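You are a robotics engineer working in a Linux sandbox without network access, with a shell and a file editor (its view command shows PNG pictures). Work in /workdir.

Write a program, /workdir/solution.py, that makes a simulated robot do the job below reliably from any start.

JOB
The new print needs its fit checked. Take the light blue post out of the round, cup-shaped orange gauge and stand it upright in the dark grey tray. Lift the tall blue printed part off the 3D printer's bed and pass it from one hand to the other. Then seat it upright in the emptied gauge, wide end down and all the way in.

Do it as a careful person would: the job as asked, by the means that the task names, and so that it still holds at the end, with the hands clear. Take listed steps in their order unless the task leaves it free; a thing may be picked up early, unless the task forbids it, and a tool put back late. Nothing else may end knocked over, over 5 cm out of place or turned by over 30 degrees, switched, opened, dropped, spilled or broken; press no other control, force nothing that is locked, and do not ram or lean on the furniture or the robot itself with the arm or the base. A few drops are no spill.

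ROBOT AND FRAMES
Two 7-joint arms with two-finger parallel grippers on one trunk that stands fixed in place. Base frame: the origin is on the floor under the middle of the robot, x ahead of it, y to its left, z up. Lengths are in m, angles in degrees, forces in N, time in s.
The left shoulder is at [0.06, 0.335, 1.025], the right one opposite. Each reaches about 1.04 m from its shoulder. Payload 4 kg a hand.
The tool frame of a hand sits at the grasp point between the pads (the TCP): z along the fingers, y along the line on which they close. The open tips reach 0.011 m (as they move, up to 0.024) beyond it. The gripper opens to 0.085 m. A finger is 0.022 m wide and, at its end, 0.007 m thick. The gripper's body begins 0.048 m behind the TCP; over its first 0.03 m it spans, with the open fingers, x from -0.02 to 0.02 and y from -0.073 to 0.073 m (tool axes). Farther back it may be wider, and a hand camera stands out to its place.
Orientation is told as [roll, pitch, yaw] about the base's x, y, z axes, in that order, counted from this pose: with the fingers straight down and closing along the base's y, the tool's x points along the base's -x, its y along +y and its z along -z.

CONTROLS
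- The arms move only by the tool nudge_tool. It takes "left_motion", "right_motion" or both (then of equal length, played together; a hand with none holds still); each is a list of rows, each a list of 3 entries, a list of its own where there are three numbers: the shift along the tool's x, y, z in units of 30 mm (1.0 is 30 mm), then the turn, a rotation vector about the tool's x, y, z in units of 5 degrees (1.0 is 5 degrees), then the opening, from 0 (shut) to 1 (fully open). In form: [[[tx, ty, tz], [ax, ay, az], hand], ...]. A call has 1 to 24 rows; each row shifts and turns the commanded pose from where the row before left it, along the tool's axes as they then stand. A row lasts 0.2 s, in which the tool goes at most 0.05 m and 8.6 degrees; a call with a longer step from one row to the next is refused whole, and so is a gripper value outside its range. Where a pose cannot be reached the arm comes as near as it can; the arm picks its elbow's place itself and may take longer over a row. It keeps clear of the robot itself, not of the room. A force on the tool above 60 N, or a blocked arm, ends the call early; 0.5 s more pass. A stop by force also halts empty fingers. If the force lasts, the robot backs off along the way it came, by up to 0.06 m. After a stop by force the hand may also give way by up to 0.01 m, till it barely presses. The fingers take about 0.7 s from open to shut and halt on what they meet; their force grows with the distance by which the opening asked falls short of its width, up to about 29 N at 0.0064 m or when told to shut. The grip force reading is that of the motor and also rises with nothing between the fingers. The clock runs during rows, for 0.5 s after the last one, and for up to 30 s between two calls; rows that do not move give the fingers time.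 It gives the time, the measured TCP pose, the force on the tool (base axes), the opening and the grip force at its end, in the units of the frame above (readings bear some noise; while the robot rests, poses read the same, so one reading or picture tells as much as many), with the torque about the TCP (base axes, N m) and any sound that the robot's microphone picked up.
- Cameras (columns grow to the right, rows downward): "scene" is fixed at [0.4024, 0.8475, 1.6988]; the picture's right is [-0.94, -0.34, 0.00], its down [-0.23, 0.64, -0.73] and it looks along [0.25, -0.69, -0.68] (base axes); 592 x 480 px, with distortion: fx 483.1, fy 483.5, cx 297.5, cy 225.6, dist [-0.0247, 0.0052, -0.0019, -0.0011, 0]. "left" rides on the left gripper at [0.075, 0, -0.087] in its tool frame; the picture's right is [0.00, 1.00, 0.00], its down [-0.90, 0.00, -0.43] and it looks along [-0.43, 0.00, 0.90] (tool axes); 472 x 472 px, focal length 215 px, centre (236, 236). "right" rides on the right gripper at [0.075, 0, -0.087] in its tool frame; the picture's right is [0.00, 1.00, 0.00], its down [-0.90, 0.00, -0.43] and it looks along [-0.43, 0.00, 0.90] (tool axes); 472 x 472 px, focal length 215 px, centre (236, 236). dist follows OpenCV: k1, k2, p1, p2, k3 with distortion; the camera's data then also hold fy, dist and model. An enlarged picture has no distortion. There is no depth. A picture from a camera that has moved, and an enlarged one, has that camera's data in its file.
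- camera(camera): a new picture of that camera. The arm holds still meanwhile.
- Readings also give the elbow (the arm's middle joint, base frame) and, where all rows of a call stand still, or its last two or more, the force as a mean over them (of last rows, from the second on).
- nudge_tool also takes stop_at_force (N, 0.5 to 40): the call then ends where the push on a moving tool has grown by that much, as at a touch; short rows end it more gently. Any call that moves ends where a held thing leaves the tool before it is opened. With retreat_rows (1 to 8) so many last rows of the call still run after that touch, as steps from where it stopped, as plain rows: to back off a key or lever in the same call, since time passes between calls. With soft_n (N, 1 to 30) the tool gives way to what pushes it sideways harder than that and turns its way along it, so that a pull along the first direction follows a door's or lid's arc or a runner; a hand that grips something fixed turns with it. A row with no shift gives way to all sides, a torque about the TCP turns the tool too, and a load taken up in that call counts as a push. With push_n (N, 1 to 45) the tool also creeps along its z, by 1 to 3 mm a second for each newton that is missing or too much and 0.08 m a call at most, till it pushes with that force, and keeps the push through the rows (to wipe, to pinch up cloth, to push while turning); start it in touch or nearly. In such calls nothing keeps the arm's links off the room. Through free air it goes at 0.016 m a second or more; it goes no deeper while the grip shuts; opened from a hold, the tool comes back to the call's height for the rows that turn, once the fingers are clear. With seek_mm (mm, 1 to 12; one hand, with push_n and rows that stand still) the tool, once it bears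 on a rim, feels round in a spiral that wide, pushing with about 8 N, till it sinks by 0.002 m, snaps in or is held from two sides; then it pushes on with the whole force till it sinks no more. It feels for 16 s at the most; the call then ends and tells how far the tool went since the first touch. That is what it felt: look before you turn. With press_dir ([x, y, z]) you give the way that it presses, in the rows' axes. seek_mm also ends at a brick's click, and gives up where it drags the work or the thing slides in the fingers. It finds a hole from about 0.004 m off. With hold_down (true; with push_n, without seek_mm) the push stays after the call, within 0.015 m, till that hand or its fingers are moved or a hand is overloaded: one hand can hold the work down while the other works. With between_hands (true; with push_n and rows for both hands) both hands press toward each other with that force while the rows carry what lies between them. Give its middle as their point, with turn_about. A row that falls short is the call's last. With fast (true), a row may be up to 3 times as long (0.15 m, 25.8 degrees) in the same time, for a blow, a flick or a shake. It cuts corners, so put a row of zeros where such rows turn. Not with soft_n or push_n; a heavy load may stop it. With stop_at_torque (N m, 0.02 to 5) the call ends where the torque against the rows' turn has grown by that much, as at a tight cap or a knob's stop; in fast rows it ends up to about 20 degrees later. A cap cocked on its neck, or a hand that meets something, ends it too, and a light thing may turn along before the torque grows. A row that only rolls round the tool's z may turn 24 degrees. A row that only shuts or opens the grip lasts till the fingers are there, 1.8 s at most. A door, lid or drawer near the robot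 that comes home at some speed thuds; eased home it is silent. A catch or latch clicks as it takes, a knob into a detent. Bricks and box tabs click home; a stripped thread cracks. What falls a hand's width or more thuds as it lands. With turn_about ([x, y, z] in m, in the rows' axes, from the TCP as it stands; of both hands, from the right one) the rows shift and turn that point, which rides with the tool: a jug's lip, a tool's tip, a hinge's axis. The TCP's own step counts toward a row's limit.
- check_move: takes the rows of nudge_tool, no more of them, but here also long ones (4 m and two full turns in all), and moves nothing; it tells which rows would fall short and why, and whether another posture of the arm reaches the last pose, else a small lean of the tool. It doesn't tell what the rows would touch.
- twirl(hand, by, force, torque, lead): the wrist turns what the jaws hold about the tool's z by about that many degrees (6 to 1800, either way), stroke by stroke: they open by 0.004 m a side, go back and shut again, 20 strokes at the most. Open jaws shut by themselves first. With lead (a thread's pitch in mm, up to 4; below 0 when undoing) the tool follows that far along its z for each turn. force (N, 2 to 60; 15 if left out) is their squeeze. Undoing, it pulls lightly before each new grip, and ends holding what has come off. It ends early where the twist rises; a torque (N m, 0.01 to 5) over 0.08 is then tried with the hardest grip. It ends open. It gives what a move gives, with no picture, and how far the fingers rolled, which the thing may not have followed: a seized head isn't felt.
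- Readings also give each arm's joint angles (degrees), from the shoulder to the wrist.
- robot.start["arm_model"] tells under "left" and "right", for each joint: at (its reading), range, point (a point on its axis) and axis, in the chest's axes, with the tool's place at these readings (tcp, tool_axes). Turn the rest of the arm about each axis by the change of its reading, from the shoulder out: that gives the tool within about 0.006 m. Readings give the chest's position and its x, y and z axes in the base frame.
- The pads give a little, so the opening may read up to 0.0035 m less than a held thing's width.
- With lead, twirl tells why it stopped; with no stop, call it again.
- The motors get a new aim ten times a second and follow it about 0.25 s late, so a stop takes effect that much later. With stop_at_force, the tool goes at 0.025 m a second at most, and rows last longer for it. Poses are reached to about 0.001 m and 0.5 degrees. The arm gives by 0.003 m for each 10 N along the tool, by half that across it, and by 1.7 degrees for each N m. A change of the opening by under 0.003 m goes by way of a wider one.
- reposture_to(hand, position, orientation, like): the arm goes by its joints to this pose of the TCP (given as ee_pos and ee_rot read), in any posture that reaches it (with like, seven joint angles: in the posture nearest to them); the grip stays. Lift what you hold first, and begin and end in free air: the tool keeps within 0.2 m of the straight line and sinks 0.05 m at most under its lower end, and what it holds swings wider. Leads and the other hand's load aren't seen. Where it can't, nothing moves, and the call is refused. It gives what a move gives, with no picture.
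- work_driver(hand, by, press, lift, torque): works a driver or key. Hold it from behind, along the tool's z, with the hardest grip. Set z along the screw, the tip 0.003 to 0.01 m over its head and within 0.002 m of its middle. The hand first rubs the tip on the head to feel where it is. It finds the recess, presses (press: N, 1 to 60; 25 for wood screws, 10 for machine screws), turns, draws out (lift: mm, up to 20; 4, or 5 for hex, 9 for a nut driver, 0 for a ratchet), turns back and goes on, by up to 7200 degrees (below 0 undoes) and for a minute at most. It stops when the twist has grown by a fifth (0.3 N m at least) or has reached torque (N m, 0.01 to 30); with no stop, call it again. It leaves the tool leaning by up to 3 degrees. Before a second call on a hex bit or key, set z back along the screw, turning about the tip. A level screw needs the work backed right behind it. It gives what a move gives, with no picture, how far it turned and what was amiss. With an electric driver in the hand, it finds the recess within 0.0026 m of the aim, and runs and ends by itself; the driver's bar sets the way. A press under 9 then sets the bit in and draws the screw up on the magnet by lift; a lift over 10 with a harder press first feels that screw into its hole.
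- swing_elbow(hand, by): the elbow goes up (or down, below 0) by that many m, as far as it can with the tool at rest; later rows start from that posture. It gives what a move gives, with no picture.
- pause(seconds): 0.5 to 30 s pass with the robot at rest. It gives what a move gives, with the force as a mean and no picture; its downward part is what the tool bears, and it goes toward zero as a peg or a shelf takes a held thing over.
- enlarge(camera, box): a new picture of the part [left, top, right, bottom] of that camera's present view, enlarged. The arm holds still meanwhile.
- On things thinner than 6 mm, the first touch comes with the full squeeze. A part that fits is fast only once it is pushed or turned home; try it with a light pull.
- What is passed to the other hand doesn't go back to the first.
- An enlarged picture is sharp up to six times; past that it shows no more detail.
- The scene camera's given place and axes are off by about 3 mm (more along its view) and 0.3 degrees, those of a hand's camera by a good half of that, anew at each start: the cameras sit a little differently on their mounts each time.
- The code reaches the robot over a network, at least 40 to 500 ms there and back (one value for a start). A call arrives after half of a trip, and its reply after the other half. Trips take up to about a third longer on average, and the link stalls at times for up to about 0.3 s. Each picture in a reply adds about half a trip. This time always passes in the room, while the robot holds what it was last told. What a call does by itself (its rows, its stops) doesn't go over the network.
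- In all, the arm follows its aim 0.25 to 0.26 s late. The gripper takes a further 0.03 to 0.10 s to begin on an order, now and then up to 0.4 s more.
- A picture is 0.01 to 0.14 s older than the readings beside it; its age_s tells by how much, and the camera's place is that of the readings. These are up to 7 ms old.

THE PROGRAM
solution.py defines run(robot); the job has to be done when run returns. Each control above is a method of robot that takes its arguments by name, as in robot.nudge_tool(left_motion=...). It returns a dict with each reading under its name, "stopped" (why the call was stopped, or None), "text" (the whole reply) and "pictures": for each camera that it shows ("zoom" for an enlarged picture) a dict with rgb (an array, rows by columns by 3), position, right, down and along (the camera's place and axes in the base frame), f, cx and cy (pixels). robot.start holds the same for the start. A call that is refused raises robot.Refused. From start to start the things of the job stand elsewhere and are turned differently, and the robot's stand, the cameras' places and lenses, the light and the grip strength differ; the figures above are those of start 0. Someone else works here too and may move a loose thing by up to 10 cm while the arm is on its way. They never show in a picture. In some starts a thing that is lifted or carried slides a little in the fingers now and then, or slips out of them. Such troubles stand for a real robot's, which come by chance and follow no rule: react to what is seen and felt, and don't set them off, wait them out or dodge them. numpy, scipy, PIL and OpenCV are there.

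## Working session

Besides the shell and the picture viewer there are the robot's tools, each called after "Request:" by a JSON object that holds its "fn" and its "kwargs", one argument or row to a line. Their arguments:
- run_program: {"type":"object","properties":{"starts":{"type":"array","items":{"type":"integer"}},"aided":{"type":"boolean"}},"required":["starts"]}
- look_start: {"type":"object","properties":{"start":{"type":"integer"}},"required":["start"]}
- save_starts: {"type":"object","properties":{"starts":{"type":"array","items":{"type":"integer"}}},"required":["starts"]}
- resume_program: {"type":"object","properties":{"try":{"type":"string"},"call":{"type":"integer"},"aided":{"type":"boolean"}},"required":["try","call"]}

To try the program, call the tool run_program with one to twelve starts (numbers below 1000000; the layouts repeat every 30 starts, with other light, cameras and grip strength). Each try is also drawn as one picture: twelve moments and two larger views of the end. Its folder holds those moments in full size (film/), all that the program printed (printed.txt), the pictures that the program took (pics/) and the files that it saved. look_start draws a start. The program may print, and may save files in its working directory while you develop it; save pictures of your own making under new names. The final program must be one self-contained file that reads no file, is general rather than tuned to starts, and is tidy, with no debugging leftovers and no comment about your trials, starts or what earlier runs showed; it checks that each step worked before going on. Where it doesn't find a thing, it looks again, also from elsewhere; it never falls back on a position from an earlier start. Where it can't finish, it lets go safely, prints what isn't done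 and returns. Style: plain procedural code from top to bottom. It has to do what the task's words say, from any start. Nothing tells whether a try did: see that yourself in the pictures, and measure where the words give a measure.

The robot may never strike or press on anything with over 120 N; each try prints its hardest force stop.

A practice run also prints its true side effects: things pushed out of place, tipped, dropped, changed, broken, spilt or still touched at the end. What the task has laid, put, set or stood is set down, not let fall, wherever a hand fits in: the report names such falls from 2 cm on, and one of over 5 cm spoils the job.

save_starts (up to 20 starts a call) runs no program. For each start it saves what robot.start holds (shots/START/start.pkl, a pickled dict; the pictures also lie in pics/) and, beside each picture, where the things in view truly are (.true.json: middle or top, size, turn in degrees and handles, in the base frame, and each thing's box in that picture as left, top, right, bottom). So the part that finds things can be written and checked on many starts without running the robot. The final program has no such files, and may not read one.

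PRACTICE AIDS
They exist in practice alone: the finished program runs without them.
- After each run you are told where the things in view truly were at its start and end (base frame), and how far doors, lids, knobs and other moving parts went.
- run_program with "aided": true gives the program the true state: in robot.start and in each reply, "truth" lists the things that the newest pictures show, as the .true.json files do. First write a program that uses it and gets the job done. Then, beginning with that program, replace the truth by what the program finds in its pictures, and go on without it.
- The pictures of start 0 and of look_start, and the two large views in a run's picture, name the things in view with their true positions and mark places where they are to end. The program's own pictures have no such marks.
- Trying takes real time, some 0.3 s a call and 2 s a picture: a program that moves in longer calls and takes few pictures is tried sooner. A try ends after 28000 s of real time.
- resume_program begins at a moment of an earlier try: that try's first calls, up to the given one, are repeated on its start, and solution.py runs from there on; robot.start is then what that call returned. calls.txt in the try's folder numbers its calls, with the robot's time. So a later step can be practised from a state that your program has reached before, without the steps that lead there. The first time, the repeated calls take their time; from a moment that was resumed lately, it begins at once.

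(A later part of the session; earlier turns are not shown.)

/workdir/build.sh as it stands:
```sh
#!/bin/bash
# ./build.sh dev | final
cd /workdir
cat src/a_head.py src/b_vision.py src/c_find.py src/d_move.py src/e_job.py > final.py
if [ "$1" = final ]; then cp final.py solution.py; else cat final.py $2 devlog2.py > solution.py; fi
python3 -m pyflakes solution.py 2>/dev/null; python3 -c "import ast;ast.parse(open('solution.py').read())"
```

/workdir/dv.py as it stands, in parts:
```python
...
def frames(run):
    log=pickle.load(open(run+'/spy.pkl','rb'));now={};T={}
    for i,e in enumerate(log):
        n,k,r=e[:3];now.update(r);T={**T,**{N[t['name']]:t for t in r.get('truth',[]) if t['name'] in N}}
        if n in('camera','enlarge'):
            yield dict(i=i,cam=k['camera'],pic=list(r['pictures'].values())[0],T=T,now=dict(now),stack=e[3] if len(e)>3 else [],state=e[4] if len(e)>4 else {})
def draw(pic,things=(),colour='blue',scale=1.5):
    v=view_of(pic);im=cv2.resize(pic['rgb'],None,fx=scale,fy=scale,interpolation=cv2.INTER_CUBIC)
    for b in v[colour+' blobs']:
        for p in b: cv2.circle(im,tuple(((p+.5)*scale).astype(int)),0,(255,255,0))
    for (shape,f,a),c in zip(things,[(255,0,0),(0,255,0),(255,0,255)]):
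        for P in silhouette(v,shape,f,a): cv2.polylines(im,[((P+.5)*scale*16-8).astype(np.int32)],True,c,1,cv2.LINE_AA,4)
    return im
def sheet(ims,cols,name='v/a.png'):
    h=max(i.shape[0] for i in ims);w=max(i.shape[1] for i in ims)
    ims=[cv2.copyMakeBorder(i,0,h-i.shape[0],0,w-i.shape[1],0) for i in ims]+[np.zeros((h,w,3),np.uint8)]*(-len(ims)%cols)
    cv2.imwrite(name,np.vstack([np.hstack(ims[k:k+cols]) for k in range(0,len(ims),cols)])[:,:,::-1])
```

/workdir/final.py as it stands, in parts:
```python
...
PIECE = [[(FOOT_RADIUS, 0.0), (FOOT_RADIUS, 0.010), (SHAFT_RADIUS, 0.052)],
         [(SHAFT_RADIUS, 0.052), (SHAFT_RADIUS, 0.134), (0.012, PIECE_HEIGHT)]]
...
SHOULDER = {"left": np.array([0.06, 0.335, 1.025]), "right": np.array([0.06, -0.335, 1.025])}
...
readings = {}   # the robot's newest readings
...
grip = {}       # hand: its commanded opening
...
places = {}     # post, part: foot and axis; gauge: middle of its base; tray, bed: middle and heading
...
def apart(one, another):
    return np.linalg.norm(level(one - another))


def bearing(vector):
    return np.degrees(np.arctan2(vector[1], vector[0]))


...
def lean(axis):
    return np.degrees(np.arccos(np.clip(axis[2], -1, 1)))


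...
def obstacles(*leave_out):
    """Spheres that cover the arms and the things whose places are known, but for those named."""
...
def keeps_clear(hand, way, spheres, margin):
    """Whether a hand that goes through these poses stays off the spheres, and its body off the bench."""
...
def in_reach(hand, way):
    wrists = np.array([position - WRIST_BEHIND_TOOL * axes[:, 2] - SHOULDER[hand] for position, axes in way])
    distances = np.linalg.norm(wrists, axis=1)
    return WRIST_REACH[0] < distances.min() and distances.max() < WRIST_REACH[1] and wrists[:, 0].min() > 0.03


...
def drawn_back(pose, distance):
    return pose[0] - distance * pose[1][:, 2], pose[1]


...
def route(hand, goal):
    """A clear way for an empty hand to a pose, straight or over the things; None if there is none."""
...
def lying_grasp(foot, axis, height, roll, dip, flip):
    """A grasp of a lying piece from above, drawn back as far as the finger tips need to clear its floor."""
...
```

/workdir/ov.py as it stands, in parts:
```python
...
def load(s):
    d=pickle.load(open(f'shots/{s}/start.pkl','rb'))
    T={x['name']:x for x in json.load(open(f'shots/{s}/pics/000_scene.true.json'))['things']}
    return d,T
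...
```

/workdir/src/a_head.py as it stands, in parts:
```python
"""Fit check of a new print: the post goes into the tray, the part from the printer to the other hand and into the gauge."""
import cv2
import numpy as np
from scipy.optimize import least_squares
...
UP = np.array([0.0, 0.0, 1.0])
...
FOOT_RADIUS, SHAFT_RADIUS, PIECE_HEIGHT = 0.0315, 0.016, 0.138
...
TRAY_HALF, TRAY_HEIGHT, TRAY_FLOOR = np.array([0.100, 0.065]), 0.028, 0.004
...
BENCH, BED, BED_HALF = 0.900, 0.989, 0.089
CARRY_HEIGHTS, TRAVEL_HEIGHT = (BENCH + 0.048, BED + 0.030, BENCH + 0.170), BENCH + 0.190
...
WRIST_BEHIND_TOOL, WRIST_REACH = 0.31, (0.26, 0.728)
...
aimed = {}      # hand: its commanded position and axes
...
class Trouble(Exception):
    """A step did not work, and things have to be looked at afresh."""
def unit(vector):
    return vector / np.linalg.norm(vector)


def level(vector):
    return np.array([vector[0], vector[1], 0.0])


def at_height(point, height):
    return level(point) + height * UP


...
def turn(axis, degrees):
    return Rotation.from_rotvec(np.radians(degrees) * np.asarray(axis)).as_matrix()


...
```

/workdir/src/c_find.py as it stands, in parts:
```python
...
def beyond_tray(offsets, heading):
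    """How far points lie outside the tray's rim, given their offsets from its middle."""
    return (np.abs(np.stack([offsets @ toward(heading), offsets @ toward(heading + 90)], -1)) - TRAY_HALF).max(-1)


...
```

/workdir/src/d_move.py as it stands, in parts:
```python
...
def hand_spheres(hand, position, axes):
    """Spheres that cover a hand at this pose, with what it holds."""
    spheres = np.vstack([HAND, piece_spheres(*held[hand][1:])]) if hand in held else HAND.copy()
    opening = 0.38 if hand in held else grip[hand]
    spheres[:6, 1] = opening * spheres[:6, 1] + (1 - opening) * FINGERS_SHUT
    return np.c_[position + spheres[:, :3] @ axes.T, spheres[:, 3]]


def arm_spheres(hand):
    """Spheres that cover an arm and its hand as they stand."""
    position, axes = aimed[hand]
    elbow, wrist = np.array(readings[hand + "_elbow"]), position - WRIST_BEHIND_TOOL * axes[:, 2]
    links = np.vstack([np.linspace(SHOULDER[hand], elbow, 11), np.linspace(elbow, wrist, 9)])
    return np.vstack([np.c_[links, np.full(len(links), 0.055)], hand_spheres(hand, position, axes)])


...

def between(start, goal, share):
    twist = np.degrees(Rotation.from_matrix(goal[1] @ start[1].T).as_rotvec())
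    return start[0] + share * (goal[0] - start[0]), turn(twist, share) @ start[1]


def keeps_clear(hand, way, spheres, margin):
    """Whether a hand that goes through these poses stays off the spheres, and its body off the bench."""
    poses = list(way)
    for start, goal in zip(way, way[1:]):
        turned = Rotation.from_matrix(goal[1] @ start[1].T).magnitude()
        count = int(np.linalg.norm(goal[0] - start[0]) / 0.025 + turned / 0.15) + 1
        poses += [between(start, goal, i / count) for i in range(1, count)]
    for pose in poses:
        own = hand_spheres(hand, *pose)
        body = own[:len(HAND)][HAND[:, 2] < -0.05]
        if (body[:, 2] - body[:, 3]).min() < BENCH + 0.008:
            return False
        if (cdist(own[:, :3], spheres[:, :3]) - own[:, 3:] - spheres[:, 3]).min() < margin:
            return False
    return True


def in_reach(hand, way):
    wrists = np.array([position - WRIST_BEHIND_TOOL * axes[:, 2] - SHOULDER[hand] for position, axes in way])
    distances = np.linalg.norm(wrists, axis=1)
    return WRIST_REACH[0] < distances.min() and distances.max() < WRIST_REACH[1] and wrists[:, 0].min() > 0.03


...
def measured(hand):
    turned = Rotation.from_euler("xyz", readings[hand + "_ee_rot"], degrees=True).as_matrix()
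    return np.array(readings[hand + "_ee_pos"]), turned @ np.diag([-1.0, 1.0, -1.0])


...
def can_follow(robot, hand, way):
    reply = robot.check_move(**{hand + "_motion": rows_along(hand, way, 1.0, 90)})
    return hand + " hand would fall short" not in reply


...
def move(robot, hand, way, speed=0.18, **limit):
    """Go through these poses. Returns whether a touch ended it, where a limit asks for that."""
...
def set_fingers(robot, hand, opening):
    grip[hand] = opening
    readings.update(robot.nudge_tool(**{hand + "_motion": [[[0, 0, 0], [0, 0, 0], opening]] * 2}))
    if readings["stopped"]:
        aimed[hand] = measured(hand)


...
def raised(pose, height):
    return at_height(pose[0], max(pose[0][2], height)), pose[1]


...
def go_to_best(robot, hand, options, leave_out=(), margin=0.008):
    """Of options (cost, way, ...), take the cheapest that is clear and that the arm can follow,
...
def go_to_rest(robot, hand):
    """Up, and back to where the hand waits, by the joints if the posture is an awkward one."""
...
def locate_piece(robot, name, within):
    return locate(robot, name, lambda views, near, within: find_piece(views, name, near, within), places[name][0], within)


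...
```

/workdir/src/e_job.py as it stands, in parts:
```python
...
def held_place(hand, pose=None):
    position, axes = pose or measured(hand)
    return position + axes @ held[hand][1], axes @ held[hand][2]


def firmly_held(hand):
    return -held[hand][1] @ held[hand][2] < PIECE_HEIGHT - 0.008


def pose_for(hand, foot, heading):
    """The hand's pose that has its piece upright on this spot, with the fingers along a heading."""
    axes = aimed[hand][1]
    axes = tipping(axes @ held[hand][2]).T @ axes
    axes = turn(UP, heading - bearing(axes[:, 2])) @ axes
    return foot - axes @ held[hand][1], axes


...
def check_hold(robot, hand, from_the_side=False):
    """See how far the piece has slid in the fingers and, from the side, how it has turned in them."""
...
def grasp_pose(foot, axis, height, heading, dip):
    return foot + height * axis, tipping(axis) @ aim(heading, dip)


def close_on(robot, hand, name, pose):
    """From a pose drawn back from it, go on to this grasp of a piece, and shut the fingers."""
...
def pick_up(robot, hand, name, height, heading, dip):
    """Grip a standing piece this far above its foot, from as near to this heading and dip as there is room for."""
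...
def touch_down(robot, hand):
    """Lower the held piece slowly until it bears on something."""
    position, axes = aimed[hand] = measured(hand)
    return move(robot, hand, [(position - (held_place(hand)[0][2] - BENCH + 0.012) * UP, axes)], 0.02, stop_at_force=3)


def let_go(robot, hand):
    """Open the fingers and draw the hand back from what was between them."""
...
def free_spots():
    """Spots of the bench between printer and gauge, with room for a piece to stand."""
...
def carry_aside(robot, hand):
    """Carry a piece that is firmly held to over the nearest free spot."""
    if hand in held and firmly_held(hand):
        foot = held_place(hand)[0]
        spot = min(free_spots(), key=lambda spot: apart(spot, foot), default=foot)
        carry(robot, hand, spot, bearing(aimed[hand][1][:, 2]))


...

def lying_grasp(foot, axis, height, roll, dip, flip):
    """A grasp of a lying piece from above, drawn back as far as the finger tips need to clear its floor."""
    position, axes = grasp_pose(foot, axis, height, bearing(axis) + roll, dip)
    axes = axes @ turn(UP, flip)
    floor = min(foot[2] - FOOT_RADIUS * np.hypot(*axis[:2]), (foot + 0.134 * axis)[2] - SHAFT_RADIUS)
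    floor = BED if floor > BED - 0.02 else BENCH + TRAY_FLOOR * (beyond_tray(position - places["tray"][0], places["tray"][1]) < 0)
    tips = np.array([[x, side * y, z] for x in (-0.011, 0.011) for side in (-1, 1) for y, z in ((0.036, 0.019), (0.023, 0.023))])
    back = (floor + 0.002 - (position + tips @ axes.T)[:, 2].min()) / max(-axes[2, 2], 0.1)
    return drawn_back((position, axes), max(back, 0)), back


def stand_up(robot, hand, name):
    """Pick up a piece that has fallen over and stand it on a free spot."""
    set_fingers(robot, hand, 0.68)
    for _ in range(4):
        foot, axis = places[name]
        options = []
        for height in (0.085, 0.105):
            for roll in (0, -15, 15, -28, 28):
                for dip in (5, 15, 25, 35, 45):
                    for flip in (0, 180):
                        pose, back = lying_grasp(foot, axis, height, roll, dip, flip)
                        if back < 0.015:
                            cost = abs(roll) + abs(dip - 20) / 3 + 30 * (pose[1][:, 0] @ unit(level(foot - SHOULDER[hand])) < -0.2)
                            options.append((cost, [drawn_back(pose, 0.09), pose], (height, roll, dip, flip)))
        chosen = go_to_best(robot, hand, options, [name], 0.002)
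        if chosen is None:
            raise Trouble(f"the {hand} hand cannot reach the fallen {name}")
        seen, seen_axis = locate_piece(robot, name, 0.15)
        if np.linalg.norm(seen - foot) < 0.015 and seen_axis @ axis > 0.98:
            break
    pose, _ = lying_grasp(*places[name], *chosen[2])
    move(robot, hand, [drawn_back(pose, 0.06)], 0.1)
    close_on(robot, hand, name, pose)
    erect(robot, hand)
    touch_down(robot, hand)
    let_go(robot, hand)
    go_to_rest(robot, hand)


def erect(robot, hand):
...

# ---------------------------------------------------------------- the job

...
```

Request:
{"fn": "run_program", "kwargs": {
  "starts": [33,36,50,51],
  "aided": true
}}

```text
start 33: the program ran to its end; ended at 318 s after 226 calls; force stops 0; side effects: none; picture: runs/017_start33/film.png
truly, at the start (base frame, m): light blue printed post middle [0.569, 0.216, 0.975], turned 45.0 degrees; finished parts tray middle [0.645, 0.478, 0.914], turned -27.0 degrees; blue printed part middle [0.917, 0.021, 1.058], turned 45.0 degrees; orange flange gauge middle [0.569, 0.216, 0.915], turned 45.0 degrees; near touch panel middle [0.294, 0.579, 0.919], turned 49.0 degrees; laptop middle [0.598, -0.26, 0.91], turned 45.0 degrees
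truly, at the end (base frame, m): light blue printed post middle [0.642, 0.473, 0.973], turned 82.0 degrees; finished parts tray middle [0.645, 0.478, 0.914], turned -27.0 degrees; blue printed part middle [0.845, 0.203, 0.924], turned -62.0 degrees; orange flange gauge middle [0.561, 0.219, 0.915], turned 45.0 degrees; laptop middle [0.598, -0.26, 0.91], turned 45.0 degrees; rubber stamp middle [0.3, -0.378, 0.939], turned 45.0 degrees; near touch panel middle [0.294, 0.579, 0.919], turned 49.0 degrees
truly, parts that move: print bed slides from 0 (shut) to 170 (open) mm: 0 at the start, 0 to 0.1 on the way, 0.1 at the end; left airtight box clip turns from 0 (shut) to 95 (open) degrees: 0 at the start, 0 to 0 on the way, 0 at the end; gantry cable chain slides from 0 (shut) to 85 (open) mm: 0 at the start, 0 to 0.1 on the way, 0.1 at the end; print head slides from 0 (shut) to 110 (open) mm: 0 at the start, 0 to 0 on the way, 0 at the end; printer gantry slides from 0 (shut) to 168 (open) mm: 0 at the start, 0 to 0.1 on the way, 0.1 at the end; bed cable chain slides from 0 (shut) to 85 (open) mm: 0 at the start, 0 to 0 on the way, 0 at the end; head cable chain slides from 0 (shut) to 55 (open) mm: 0 at the start, 0 to 0 on the way, 0 at the end
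[116] 85 l out0.16 side0.01 tilt59 ok  
[194] 125 l out0.27 side0.04 tilt97 ok  
[226] 202 l out0.17 side-0.08 tilt97 FAIL ['the left hand cannot reach the fallen part'] 4

start 36: the program ran to its end; ended at 312 s after 196 calls; force stops 0; side effects: none; picture: runs/017_start36/film.png
truly, at the start (base frame, m): light blue printed post middle [0.72, 0.269, 0.975], turned 45.0 degrees; finished parts tray middle [0.803, 0.445, 0.914], turned -92.0 degrees; blue printed part middle [0.917, 0.021, 1.058], turned 45.0 degrees; orange flange gauge middle [0.721, 0.269, 0.915], turned 45.0 degrees; laptop middle [0.598, -0.26, 0.91], turned 45.0 degrees; rubber stamp middle [0.3, -0.378, 0.939], turned 45.0 degrees
truly, at the end (base frame, m): light blue printed post middle [0.802, 0.452, 0.973], turned 70.0 degrees; finished parts tray middle [0.803, 0.446, 0.914], turned -92.0 degrees; blue printed part middle [0.845, 0.252, 0.924], turned 128.0 degrees; orange flange gauge middle [0.719, 0.27, 0.915], turned 45.0 degrees; laptop middle [0.598, -0.26, 0.91], turned 45.0 degrees; rubber stamp middle [0.3, -0.378, 0.939], turned 45.0 degrees; near touch panel middle [0.294, 0.579, 0.919], turned 49.0 degrees
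truly, parts that move: print bed slides from 0 (shut) to 170 (open) mm: 0 at the start, 0 to 0 on the way, 0 at the end; gantry cable chain slides from 0 (shut) to 85 (open) mm: 0 at the start, 0 to 0 on the way, 0 at the end; bed cable chain slides from 0 (shut) to 85 (open) mm: 0 at the start, 0 to 0 on the way, 0 at the end; print head slides from 0 (shut) to 110 (open) mm: 0 at the start, 0 to 0 on the way, 0 at the end; left airtight box clip turns from 0 (shut) to 95 (open) degrees: 0 at the start, 0 to 0 on the way, 0 at the end; printer gantry slides from 0 (shut) to 168 (open) mm: 0 at the start, 0 to 0.1 on the way, 0.1 at the end; head cable chain slides from 0 (shut) to 55 (open) mm: 0 at the start, 0 to 0 on the way, 0 at the end
[118] 85 l out0.22 side-0.14 tilt97 ok  
[164] 127 l out0.28 side0.04 tilt97 ok  
[196] 172 l out0.21 side-0.11 tilt97 FAIL ['the left hand cannot reach the fallen part'] 4

start 50: the program ran to its end; ended at 119 s after 116 calls; force stops 0; side effects: none; picture: runs/017_start50/film.png
truly, at the start (base frame, m): light blue printed post middle [0.596, 0.172, 0.975], turned 45.0 degrees; finished parts tray middle [0.745, 0.289, 0.914], turned 65.0 degrees; blue printed part middle [0.952, -0.015, 1.058], turned 45.0 degrees; orange flange gauge middle [0.596, 0.172, 0.915], turned 45.0 degrees; near touch panel middle [0.329, 0.544, 0.919], turned 49.0 degrees
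truly, at the end (base frame, m): light blue printed post middle [0.74, 0.293, 0.973], turned 68.0 degrees; finished parts tray middle [0.745, 0.289, 0.914], turned 65.0 degrees; blue printed part middle [0.725, 0.036, 0.924], turned -164.0 degrees; orange flange gauge middle [0.595, 0.172, 0.915], turned 45.0 degrees; laptop middle [0.633, -0.296, 0.91], turned 45.0 degrees; near touch panel middle [0.329, 0.544, 0.919], turned 49.0 degrees; rubber stamp middle [0.336, -0.414, 0.939], turned 45.0 degrees
truly, parts that move: print bed slides from 0 (shut) to 170 (open) mm: 0 at the start, 0 to 0 on the way, 0 at the end; left airtight box clip turns from 0 (shut) to 95 (open) degrees: 0 at the start, 0 to 0 on the way, 0 at the end; gantry cable chain slides from 0 (shut) to 85 (open) mm: 0 at the start, 0 to 0.1 on the way, 0.1 at the end; bed cable chain slides from 0 (shut) to 85 (open) mm: 0 at the start, 0 to 0 on the way, 0 at the end; print head slides from 0 (shut) to 110 (open) mm: 0 at the start, 0 to 0 on the way, 0 at the end; printer gantry slides from 0 (shut) to 168 (open) mm: 0 at the start, 0 to 0.1 on the way, 0.1 at the end; head cable chain slides from 0 (shut) to 55 (open) mm: 0 at the start, 0 to 0 on the way, 0 at the end
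[116] 85 l out0.18 side0.12 tilt97 FAIL ['the left hand cannot reach the fallen part'] 4

start 51: the program ran to its end; ended at 156 s after 109 calls; force stops 0; side effects: none; picture: runs/017_start51/film.png
truly, at the start (base frame, m): light blue printed post middle [0.686, 0.262, 0.975], turned 45.0 degrees; finished parts tray middle [0.781, 0.497, 0.914], turned -68.0 degrees; blue printed part middle [0.988, 0.021, 1.058], turned 45.0 degrees; orange flange gauge middle [0.687, 0.262, 0.915], turned 45.0 degrees; laptop middle [0.668, -0.26, 0.91], turned 45.0 degrees; near touch panel middle [0.365, 0.579, 0.919], turned 49.0 degrees; rubber stamp middle [0.371, -0.378, 0.939], turned 45.0 degrees
truly, at the end (base frame, m): light blue printed post middle [0.78, 0.497, 0.973], turned 74.0 degrees; finished parts tray middle [0.781, 0.497, 0.914], turned -68.0 degrees; blue printed part middle [0.7, 0.198, 0.924], turned 95.0 degrees; orange flange gauge middle [0.686, 0.263, 0.915], turned 44.0 degrees; laptop middle [0.668, -0.26, 0.91], turned 45.0 degrees; rubber stamp middle [0.371, -0.378, 0.939], turned 45.0 degrees; near touch panel middle [0.365, 0.579, 0.919], turned 49.0 degrees
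truly, parts that move: print bed slides from 0 (shut) to 170 (open) mm: 0 at the start, 0 to 0 on the way, 0 at the end; bed cable chain slides from 0 (shut) to 85 (open) mm: 0 at the start, 0 to 0 on the way, 0 at the end; gantry cable chain slides from 0 (shut) to 85 (open) mm: 0 at the start, 0 to 0 on the way, 0 at the end; left airtight box clip turns from 0 (shut) to 95 (open) degrees: 0 at the start, 0 to 0 on the way, 0 at the end; near touch panel stop button slides from 0 (shut) to 5 (open) mm: -0 at the start, -0 to -0 on the way, -0 at the end; print head slides from 0 (shut) to 110 (open) mm: 0 at the start, 0 to 0 on the way, 0 at the end; printer gantry slides from 0 (shut) to 168 (open) mm: 0 at the start, 0 to 0.1 on the way, 0.1 at the end; head cable chain slides from 0 (shut) to 55 (open) mm: 0 at the start, 0 to 0 on the way, 0 at the end
[109] 85 l out0.32 side0.08 tilt97 FAIL ['the left hand cannot reach the fallen part'] 4
```

```bash
cd /workdir && cat > t5.py <<'E'
exec(open('dv.py').read())
import collections
ims=[]
for run in sys.argv[1:]:
    F=list(frames(run));f=[f for f in F if f['cam']=='scene'][-1]
    log=pickle.load(open(run+'/spy.pkl','rb'));e=[e for e in log if 'stand_up' in e[3]][-1];st=e[4]
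    for d,k in((places,'places'),(held,'held'),(aimed,'aimed'),(grip,'grip')): d.clear();d.update(st[k])
    readings.update(f['now']);foot,axis=places['part'];hand='left';grip[hand]=.68
    print(run,foot.round(3),'axis hd',round(bearing(axis)),'lean',round(lean(axis)),'from shoulder',round(bearing(foot-SHOULDER[hand])),round(apart(foot,SHOULDER[hand]),2),collections.Counter(x[0] for x in log[-30:]))
    sp=obstacles(hand,'part')
    for dip in (-45,-30,-15,0,5,15,25,35,45):
        c=collections.Counter()
        for h in(.085,.105):
            for roll in (0,-15,15,-28,28):
                for flip in(0,180):
                    pose,back=lying_grasp(foot,axis,h,roll,dip,flip);way=[drawn_back(pose,.09),pose]
                    c['back' if back>=.015 else 'reach' if not in_reach(hand,way) else 'clear' if not keeps_clear(hand,way,sp,.002) else 'route' if route(hand,way[0]) is None else 'OK']+=1
        print('  ',dip,dict(c))
    ims.append(draw(f['pic'],[(PIECE,foot,axis)],'blue',1.3)[100:520,100:700])
sheet(ims,2)
E
python3 t5.py runs/017_*
```

```text
runs/017_start33 [0.787 0.166 0.935] axis hd 33 lean 97 from shoulder -13 0.75 Counter({'nudge_tool': 15, 'camera': 13, 'check_move': 1, 'reposture_to': 1})
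   -45 {'clear': 4, 'OK': 4, 'reach': 4, 'back': 8}
   -30 {'reach': 8, 'OK': 4, 'back': 8}
   -15 {'reach': 14, 'OK': 2, 'back': 4}
   0 {'reach': 16, 'back': 4}
   5 {'reach': 12, 'back': 8}
   15 {'reach': 12, 'back': 8}
   25 {'reach': 12, 'back': 8}
   35 {'reach': 8, 'back': 12}
   45 {'reach': 8, 'back': 12}
runs/017_start36 [0.792 0.208 0.935] axis hd 39 lean 99 from shoulder -10 0.74 Counter({'nudge_tool': 15, 'camera': 13, 'check_move': 1, 'reposture_to': 1})
   -45 {'OK': 6, 'reach': 2, 'back': 12}
   -30 {'reach': 6, 'OK': 2, 'back': 12}
   -15 {'reach': 12, 'back': 8}
   0 {'reach': 12, 'back': 8}
   5 {'reach': 12, 'back': 8}
   15 {'reach': 8, 'back': 12}
   25 {'reach': 8, 'back': 12}
   35 {'reach': 8, 'back': 12}
   45 {'reach': 4, 'back': 16}
runs/017_start50 [0.705 0.1   0.937] axis hd -78 lean 97 from shoulder -20 0.69 Counter({'nudge_tool': 12, 'camera': 10, 'check_move': 6, 'reposture_to': 2})
   -45 {'OK': 12, 'back': 8}
   -30 {'OK': 10, 'reach': 6, 'back': 4}
   -15 {'reach': 12, 'OK': 8}
   0 {'reach': 14, 'OK': 2, 'back': 4}
   5 {'reach': 14, 'OK': 2, 'back': 4}
   15 {'reach': 16, 'back': 4}
   25 {'reach': 12, 'back': 8}
   35 {'reach': 12, 'back': 8}
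   45 {'reach': 12, 'back': 8}
runs/017_start51 [0.769 0.191 0.934] axis hd 176 lean 97 from shoulder -11 0.72 Counter({'nudge_tool': 15, 'camera': 13, 'check_move': 1, 'reposture_to': 1})
   -45 {'reach': 12, 'back': 8}
   -30 {'reach': 12, 'back': 8}
   -15 {'reach': 12, 'back': 8}
   0 {'clear': 12, 'back': 8}
   5 {'clear': 12, 'back': 8}
   15 {'clear': 12, 'back': 8}
   25 {'clear': 12, 'back': 8}
   35 {'clear': 8, 'back': 12}
   45 {'clear': 8, 'back': 12}
```

View /workdir/v/a.png

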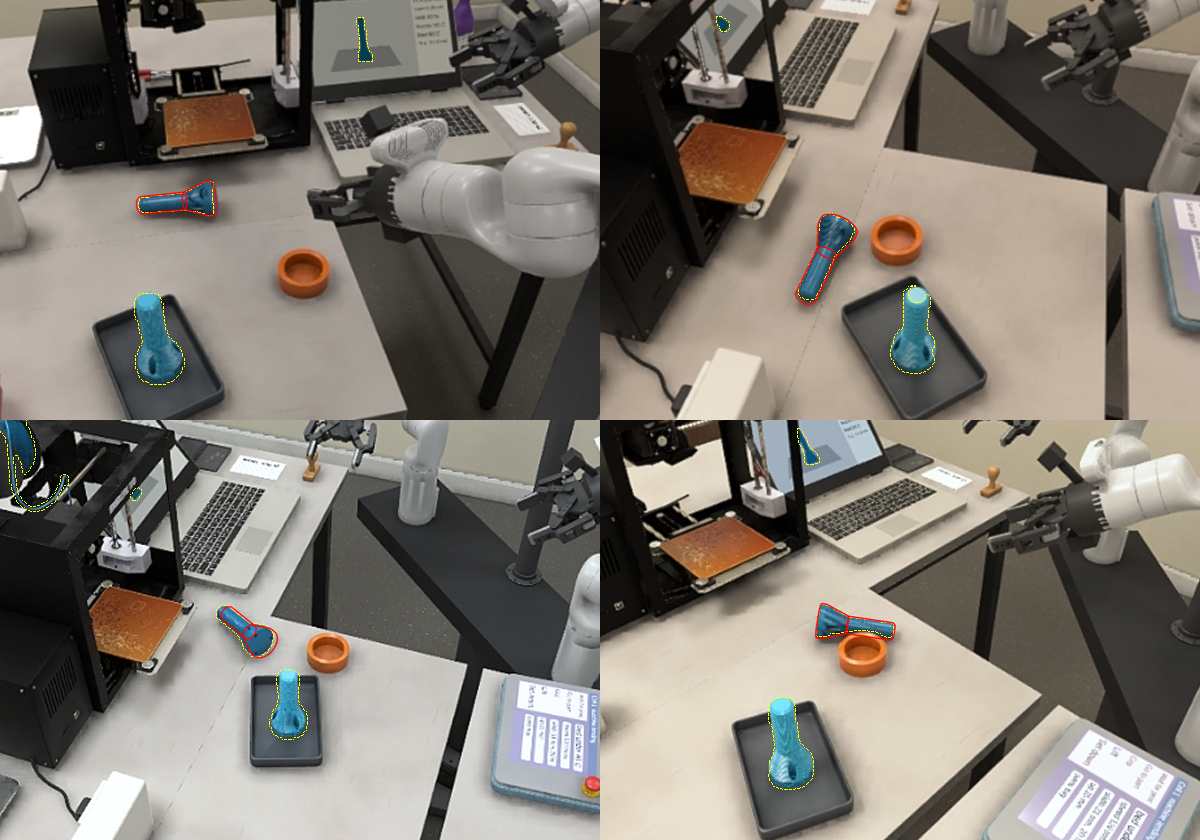

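```bash
cd /workdir && python3 - <<'E'
s=open('src/e_job.py').read()
a=s.index('def lying_grasp(');b=s.index('# ---------------------------------------------------------------- the job')
s=s[:a]+'''def lying_grasp(foot, axis, height, roll, dip, flip):
    """A grasp of a lying piece from above, drawn back as far as the finger tips need to clear its floor."""
    position, axes = grasp_pose(foot, axis, height, bearing(axis) + roll, dip)
    axes = axes @ turn(UP, flip)
    lowest = min(foot[2] - FOOT_RADIUS * np.hypot(*axis[:2]), (foot + 0.134 * axis)[2] - SHAFT_RADIUS)
    in_tray = beyond_tray(position - places["tray"][0], places["tray"][1]) < 0
    floor = BED if lowest > BED - 0.02 else BENCH + TRAY_FLOOR * in_tray
    tips = np.array([[x, side * y, z] for x in (-0.011, 0.011) for side in (-1, 1) for y, z in ((0.031, 0.021), (0.023, 0.023))])
    back = (floor + 0.002 - (position + tips @ axes.T)[:, 2].min()) / max(-axes[2, 2], 0.1)
    return drawn_back((position, axes), max(back, 0)), back


def lying_grasps(hand, foot, axis):
    """Options for gripping a lying piece. Only those that dip toward its foot can stand it up at once."""
    options = []
    for grasp in product((0.065, 0.085, 0.105, 0.124), (0, -15, 15, -28, 28), range(-45, 46, 10), (0, 180)):
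        height, roll, dip, _ = grasp
        pose, back = lying_grasp(foot, axis, *grasp)
        camera_behind = pose[1][:, 0] @ unit(level(foot - SHOULDER[hand])) < -0.2
        cost = abs(roll) + abs(dip - 20) / 3 + 500 * abs(height - 0.09) + 30 * camera_behind + 60 * (dip < 0)
        if back < 0.015:
            options.append((cost, [drawn_back(pose, 0.09), pose], grasp))
    return options


def erecting_ways(hand):
    """Options for lifting a piece that was gripped lying and turning it upright on the way to a free spot."""
    start, options = aimed[hand], []
    spots = sorted(free_spots(), key=lambda spot: apart(spot, start[0]))[:40:8]
    for spot, height, aside, early in product(spots, (BENCH + 0.13, BENCH + 0.19), range(-60, 61, 15), (0, 0.3)):
        end = pose_for(hand, at_height(spot, CARRY_HEIGHTS[0]), bearing(spot - SHOULDER[hand]) + aside)
        lifted = raised(between(start, (start[0], end[1]), early), height)
        way = [raised(start, start[0][2] + 0.035), lifted, raised(end, height), end]
        options.append((turn_between(start, end) + 500 * (height + apart(spot, start[0])) + 30 * early, way))
    return options


def turning_ways(hand):
    """Options for taking a piece that was gripped lying to a free spot, turned so that it is easier to stand up."""
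    start, options = aimed[hand], []
    foot, axis = held_place(hand)
    middle = foot + PIECE_HEIGHT / 2 * axis
    for spot, turned in product(free_spots()[::3], range(-150, 151, 30)):
        position = at_height(spot + turn(UP, turned) @ (start[0] - middle), BENCH + 0.04)
        end = position, turn(UP, turned) @ start[1]
        next_grasp = lying_grasp(*held_place(hand, end), 0.09, 0, 15, 0)[0]
        way = [raised(start, start[0][2] + 0.03), raised(start, BENCH + 0.085), raised(end, BENCH + 0.085), end]
        options.append((1000 * max(np.linalg.norm(wrist_offset(hand, next_grasp)), 0.65) + abs(turned) / 5, way))
    return options


def follow_best(robot, hand, options):
    """Of options (cost, way) for a hand that holds a piece, follow the cheapest that is clear once it has lifted off."""
    spheres, refusals = obstacles(hand), 0
    for _, way in sorted(options, key=lambda option: option[0]):
        if refusals < 30 and in_reach(hand, way[1:]) and keeps_clear(hand, way[1:], spheres, 0.008):
            if can_follow(robot, hand, way):
                move(robot, hand, way, 0.07)
                return True
            refusals += 1
    return False


def stand_up(robot, hand, name):
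    """Pick up a piece that has fallen over and stand it on a free spot, or else lay it there more handily."""
    set_fingers(robot, hand, 0.56)
    for _ in range(4):
        foot, axis = places[name]
        chosen = go_to_best(robot, hand, lying_grasps(hand, foot, axis), [name], -0.003)
        if chosen is None:
            raise Trouble(f"the {hand} hand cannot reach the fallen {name}")
        seen, seen_axis = locate_piece(robot, name, 0.15)
        if np.linalg.norm(seen - foot) < 0.015 and seen_axis @ axis > 0.98:
            break
    height, roll, dip, flip = chosen[2]
    pose, _ = lying_grasp(*places[name], height, roll, dip, flip)
    move(robot, hand, [drawn_back(pose, 0.06)], 0.1)
    close_on(robot, hand, name, pose)
    aimed[hand] = measured(hand)
    if dip > 0 and follow_best(robot, hand, erecting_ways(hand)):
        check_hold(robot, hand)
    else:
        follow_best(robot, hand, turning_ways(hand))
    touch_down(robot, hand)
    let_go(robot, hand)
    go_to_rest(robot, hand)


def take(robot, hand, name, height, heading, dip):
    """Find a piece, stand it up if it has fallen over, and grip it."""
    for _ in range(4):
        if lean(locate_piece(robot, name, 0.3)[1]) < 45:
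            return pick_up(robot, hand, name, height, heading, dip)
        stand_up(robot, hand, name)
    raise Trouble(f"the {name} has fallen over and could not be stood up")


'''+s[b:]
s=s.replace('''    if hand in held and firmly_held(hand):
        foot = held_place(hand)[0]''','''    if hand in held and firmly_held(hand) and lean(held_place(hand)[1]) < 45:
        foot = held_place(hand)[0]''')
open('src/e_job.py','w').write(s)
s=open('src/d_move.py').read()
s=s.replace('''def between(start, goal, share):''','''def turn_between(start, goal):
    return np.degrees(Rotation.from_matrix(goal[1] @ start[1].T).magnitude())


def between(start, goal, share):''')
s=s.replace('''        turned = Rotation.from_matrix(goal[1] @ start[1].T).magnitude()
        count = int(np.linalg.norm(goal[0] - start[0]) / 0.025 + turned / 0.15) + 1
''','''        count = int(np.linalg.norm(goal[0] - start[0]) / 0.025 + turn_between(start, goal) / 8) + 1
''')
s=s.replace('''def in_reach(hand, way):
    wrists = np.array([position - WRIST_BEHIND_TOOL * axes[:, 2] - SHOULDER[hand] for position, axes in way])
''','''def wrist_offset(hand, pose):
    return pose[0] - WRIST_BEHIND_TOOL * pose[1][:, 2] - SHOULDER[hand]


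def in_reach(hand, way):
    wrists = np.array([wrist_offset(hand, pose) for pose in way])
''')
s=s.replace('''    position, axes = aimed[hand]
    elbow, wrist = np.array(readings[hand + "_elbow"]), position - WRIST_BEHIND_TOOL * axes[:, 2]
''','''    elbow, wrist = np.array(readings[hand + "_elbow"]), SHOULDER[hand] + wrist_offset(hand, aimed[hand])
''').replace('hand_spheres(hand, position, axes)])','hand_spheres(hand, *aimed[hand])])')
open('src/d_move.py','w').write(s)
s=open('src/a_head.py').read()
s=s.replace('import cv2\n','from itertools import product\n\nimport cv2\n')
open('src/a_head.py','w').write(s)
E
./build.sh dev x_lay.py
```

```text
(no output)
```

Request:
{"fn": "run_program", "kwargs": {
  "starts": [33,36,50,51],
  "aided": true
}}

```text
start 33: the program ran to its end; ended at 854 s after 547 calls; force stops 0; side effects: print bed was changed; picture: runs/018_start33/film.png
truly, at the start (base frame, m): light blue printed post middle [0.569, 0.216, 0.975], turned 45.0 degrees; finished parts tray middle [0.645, 0.478, 0.914], turned -27.0 degrees; blue printed part middle [0.917, 0.021, 1.058], turned 45.0 degrees; orange flange gauge middle [0.569, 0.216, 0.915], turned 45.0 degrees; near touch panel middle [0.294, 0.579, 0.919], turned 49.0 degrees; laptop middle [0.598, -0.26, 0.91], turned 45.0 degrees
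truly, at the end (base frame, m): light blue printed post middle [0.643, 0.475, 0.973], turned 82.0 degrees; finished parts tray middle [0.645, 0.478, 0.914], turned -27.0 degrees; blue printed part middle [0.825, 0.156, 0.924], turned 95.0 degrees; orange flange gauge middle [0.568, 0.214, 0.915], turned 45.0 degrees; laptop middle [0.598, -0.26, 0.91], turned 45.0 degrees; rubber stamp middle [0.3, -0.378, 0.939], turned 45.0 degrees; near touch panel middle [0.294, 0.579, 0.919], turned 49.0 degrees
truly, parts that move: print bed slides from 0 (shut) to 170 (open) mm: 0 at the start, 0 to 8.6 on the way, 8.6 at the end; left airtight box clip turns from 0 (shut) to 95 (open) degrees: 0 at the start, 0 to 0 on the way, 0 at the end; gantry cable chain slides from 0 (shut) to 85 (open) mm: 0 at the start, 0 to 0.1 on the way, 0.1 at the end; print head slides from 0 (shut) to 110 (open) mm: 0 at the start, 0 to 0 on the way, 0 at the end; printer gantry slides from 0 (shut) to 168 (open) mm: 0 at the start, 0 to 0.1 on the way, 0.1 at the end; bed cable chain slides from 0 (shut) to 85 (open) mm: 0 at the start, 0 to 0 on the way, 0 at the end; head cable chain slides from 0 (shut) to 55 (open) mm: 0 at the start, 0 to 0 on the way, 0 at the end
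[118] 87 l out0.16 side0.01 tilt57 ok  
[215] 127 l out0.31 side0.05 tilt82 ok  
[261] 223 l out0.26 side-0.12 tilt97 ok  
[547] 269 l out0.14 side-0.04 tilt97 FAIL ['the left arm did not get through: out of reach', 'the part has fallen over and could not be stood up'] 4

start 36: the program ran to its end; ended at 849 s after 772 calls; force stops 0; side effects: none; picture: runs/018_start36/film.png
truly, at the start (base frame, m): light blue printed post middle [0.72, 0.269, 0.975], turned 45.0 degrees; finished parts tray middle [0.803, 0.445, 0.914], turned -92.0 degrees; blue printed part middle [0.917, 0.021, 1.058], turned 45.0 degrees; orange flange gauge middle [0.721, 0.269, 0.915], turned 45.0 degrees; laptop middle [0.598, -0.26, 0.91], turned 45.0 degrees; rubber stamp middle [0.3, -0.378, 0.939], turned 45.0 degrees
truly, at the end (base frame, m): light blue printed post middle [0.804, 0.449, 0.973], turned 69.0 degrees; finished parts tray middle [0.803, 0.445, 0.914], turned -92.0 degrees; blue printed part middle [0.832, 0.238, 0.924], turned 77.0 degrees; orange flange gauge middle [0.72, 0.27, 0.915], turned 45.0 degrees; laptop middle [0.598, -0.26, 0.91], turned 45.0 degrees; rubber stamp middle [0.3, -0.378, 0.939], turned 45.0 degrees; near touch panel middle [0.294, 0.579, 0.919], turned 49.0 degrees
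truly, parts that move: print bed slides from 0 (shut) to 170 (open) mm: 0 at the start, 0 to 0 on the way, 0 at the end; gantry cable chain slides from 0 (shut) to 85 (open) mm: 0 at the start, 0 to 0 on the way, 0 at the end; bed cable chain slides from 0 (shut) to 85 (open) mm: 0 at the start, 0 to 0 on the way, 0 at the end; print head slides from 0 (shut) to 110 (open) mm: 0 at the start, 0 to 0 on the way, 0 at the end; left airtight box clip turns from 0 (shut) to 95 (open) degrees: 0 at the start, 0 to 0 on the way, 0 at the end; printer gantry slides from 0 (shut) to 168 (open) mm: 0 at the start, 0 to 0.1 on the way, 0.1 at the end; head cable chain slides from 0 (shut) to 55 (open) mm: 0 at the start, 0 to 0 on the way, 0 at the end
[117] 83 l out0.18 side-0.28 tilt97 ok  
[163] 126 l out0.28 side0.03 tilt97 ok  
[772] 171 l out0.20 side-0.10 tilt97 FAIL ['the part has fallen over and could not be stood up'] 4

start 50: the program ran to its end; ended at 626 s after 595 calls; force stops 0; side effects: none; picture: runs/018_start50/film.png
truly, at the start (base frame, m): light blue printed post middle [0.596, 0.172, 0.975], turned 45.0 degrees; finished parts tray middle [0.745, 0.289, 0.914], turned 65.0 degrees; blue printed part middle [0.952, -0.015, 1.058], turned 45.0 degrees; orange flange gauge middle [0.596, 0.172, 0.915], turned 45.0 degrees; near touch panel middle [0.329, 0.544, 0.919], turned 49.0 degrees
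truly, at the end (base frame, m): light blue printed post middle [0.74, 0.292, 0.973], turned 68.0 degrees; finished parts tray middle [0.745, 0.29, 0.914], turned 66.0 degrees; blue printed part middle [0.798, 0.101, 0.924], turned 27.0 degrees; orange flange gauge middle [0.607, 0.172, 0.915], turned 42.0 degrees; laptop middle [0.633, -0.296, 0.91], turned 45.0 degrees; near touch panel middle [0.329, 0.544, 0.919], turned 49.0 degrees; rubber stamp middle [0.336, -0.414, 0.939], turned 45.0 degrees
truly, parts that move: print bed slides from 0 (shut) to 170 (open) mm: 0 at the start, 0 to 0.2 on the way, 0.2 at the end; left airtight box clip turns from 0 (shut) to 95 (open) degrees: 0 at the start, 0 to 0 on the way, 0 at the end; gantry cable chain slides from 0 (shut) to 85 (open) mm: 0 at the start, 0 to 0 on the way, 0 at the end; bed cable chain slides from 0 (shut) to 85 (open) mm: 0 at the start, 0 to 0.1 on the way, 0.1 at the end; print head slides from 0 (shut) to 110 (open) mm: 0 at the start, 0 to 0 on the way, 0 at the end; printer gantry slides from 0 (shut) to 168 (open) mm: 0 at the start, 0 to 0.1 on the way, 0.1 at the end; head cable chain slides from 0 (shut) to 55 (open) mm: 0 at the start, 0 to 0 on the way, 0 at the end
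[115] 83 l out0.18 side0.10 tilt97 ok  
[267] 124 l out0.28 side0.08 tilt97 ok ['the left arm did not get through: out of reach'] 1
[595] 276 l out0.17 side0.01 tilt97 FAIL ['the part has fallen over and could not be stood up'] 4

start 51: the program ran to its end; ended at 899 s after 697 calls; force stops 0; side effects: none; picture: runs/018_start51/film.png
truly, at the start (base frame, m): light blue printed post middle [0.686, 0.262, 0.975], turned 45.0 degrees; finished parts tray middle [0.781, 0.497, 0.914], turned -68.0 degrees; blue printed part middle [0.988, 0.021, 1.058], turned 45.0 degrees; orange flange gauge middle [0.687, 0.262, 0.915], turned 45.0 degrees; laptop middle [0.668, -0.26, 0.91], turned 45.0 degrees; near touch panel middle [0.365, 0.579, 0.919], turned 49.0 degrees; rubber stamp middle [0.371, -0.378, 0.939], turned 45.0 degrees
truly, at the end (base frame, m): light blue printed post middle [0.779, 0.497, 0.973], turned 74.0 degrees; finished parts tray middle [0.781, 0.497, 0.914], turned -68.0 degrees; blue printed part middle [0.898, 0.183, 0.924], turned 61.0 degrees; orange flange gauge middle [0.686, 0.262, 0.915], turned 45.0 degrees; laptop middle [0.668, -0.26, 0.91], turned 45.0 degrees; rubber stamp middle [0.371, -0.378, 0.939], turned 45.0 degrees; near touch panel middle [0.365, 0.579, 0.919], turned 49.0 degrees
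truly, parts that move: print bed slides from 0 (shut) to 170 (open) mm: 0 at the start, 0 to 5.6 on the way, 5.6 at the end; bed cable chain slides from 0 (shut) to 85 (open) mm: 0 at the start, 0 to 2.8 on the way, 2.8 at the end; gantry cable chain slides from 0 (shut) to 85 (open) mm: 0 at the start, 0 to 0.1 on the way, 0.1 at the end; left airtight box clip turns from 0 (shut) to 95 (open) degrees: 0 at the start, 0 to 0 on the way, 0 at the end; near touch panel stop button slides from 0 (shut) to 5 (open) mm: -0 at the start, -0 to -0 on the way, -0 at the end; print head slides from 0 (shut) to 110 (open) mm: 0 at the start, 0 to 0 on the way, 0 at the end; printer gantry slides from 0 (shut) to 168 (open) mm: 0 at the start, 0 to 0.1 on the way, 0.1 at the end; head cable chain slides from 0 (shut) to 55 (open) mm: 0 at the start, 0 to 0 on the way, 0 at the end
[121] 85 l out0.31 side0.07 tilt97 ok  
[163] 129 l out0.35 side-0.02 tilt97 ok  
[232] 172 l out0.33 side0.07 tilt97 ok  
[697] 240 l out0.17 side-0.05 tilt97 FAIL ['the part has fallen over and could not be stood up'] 4
```

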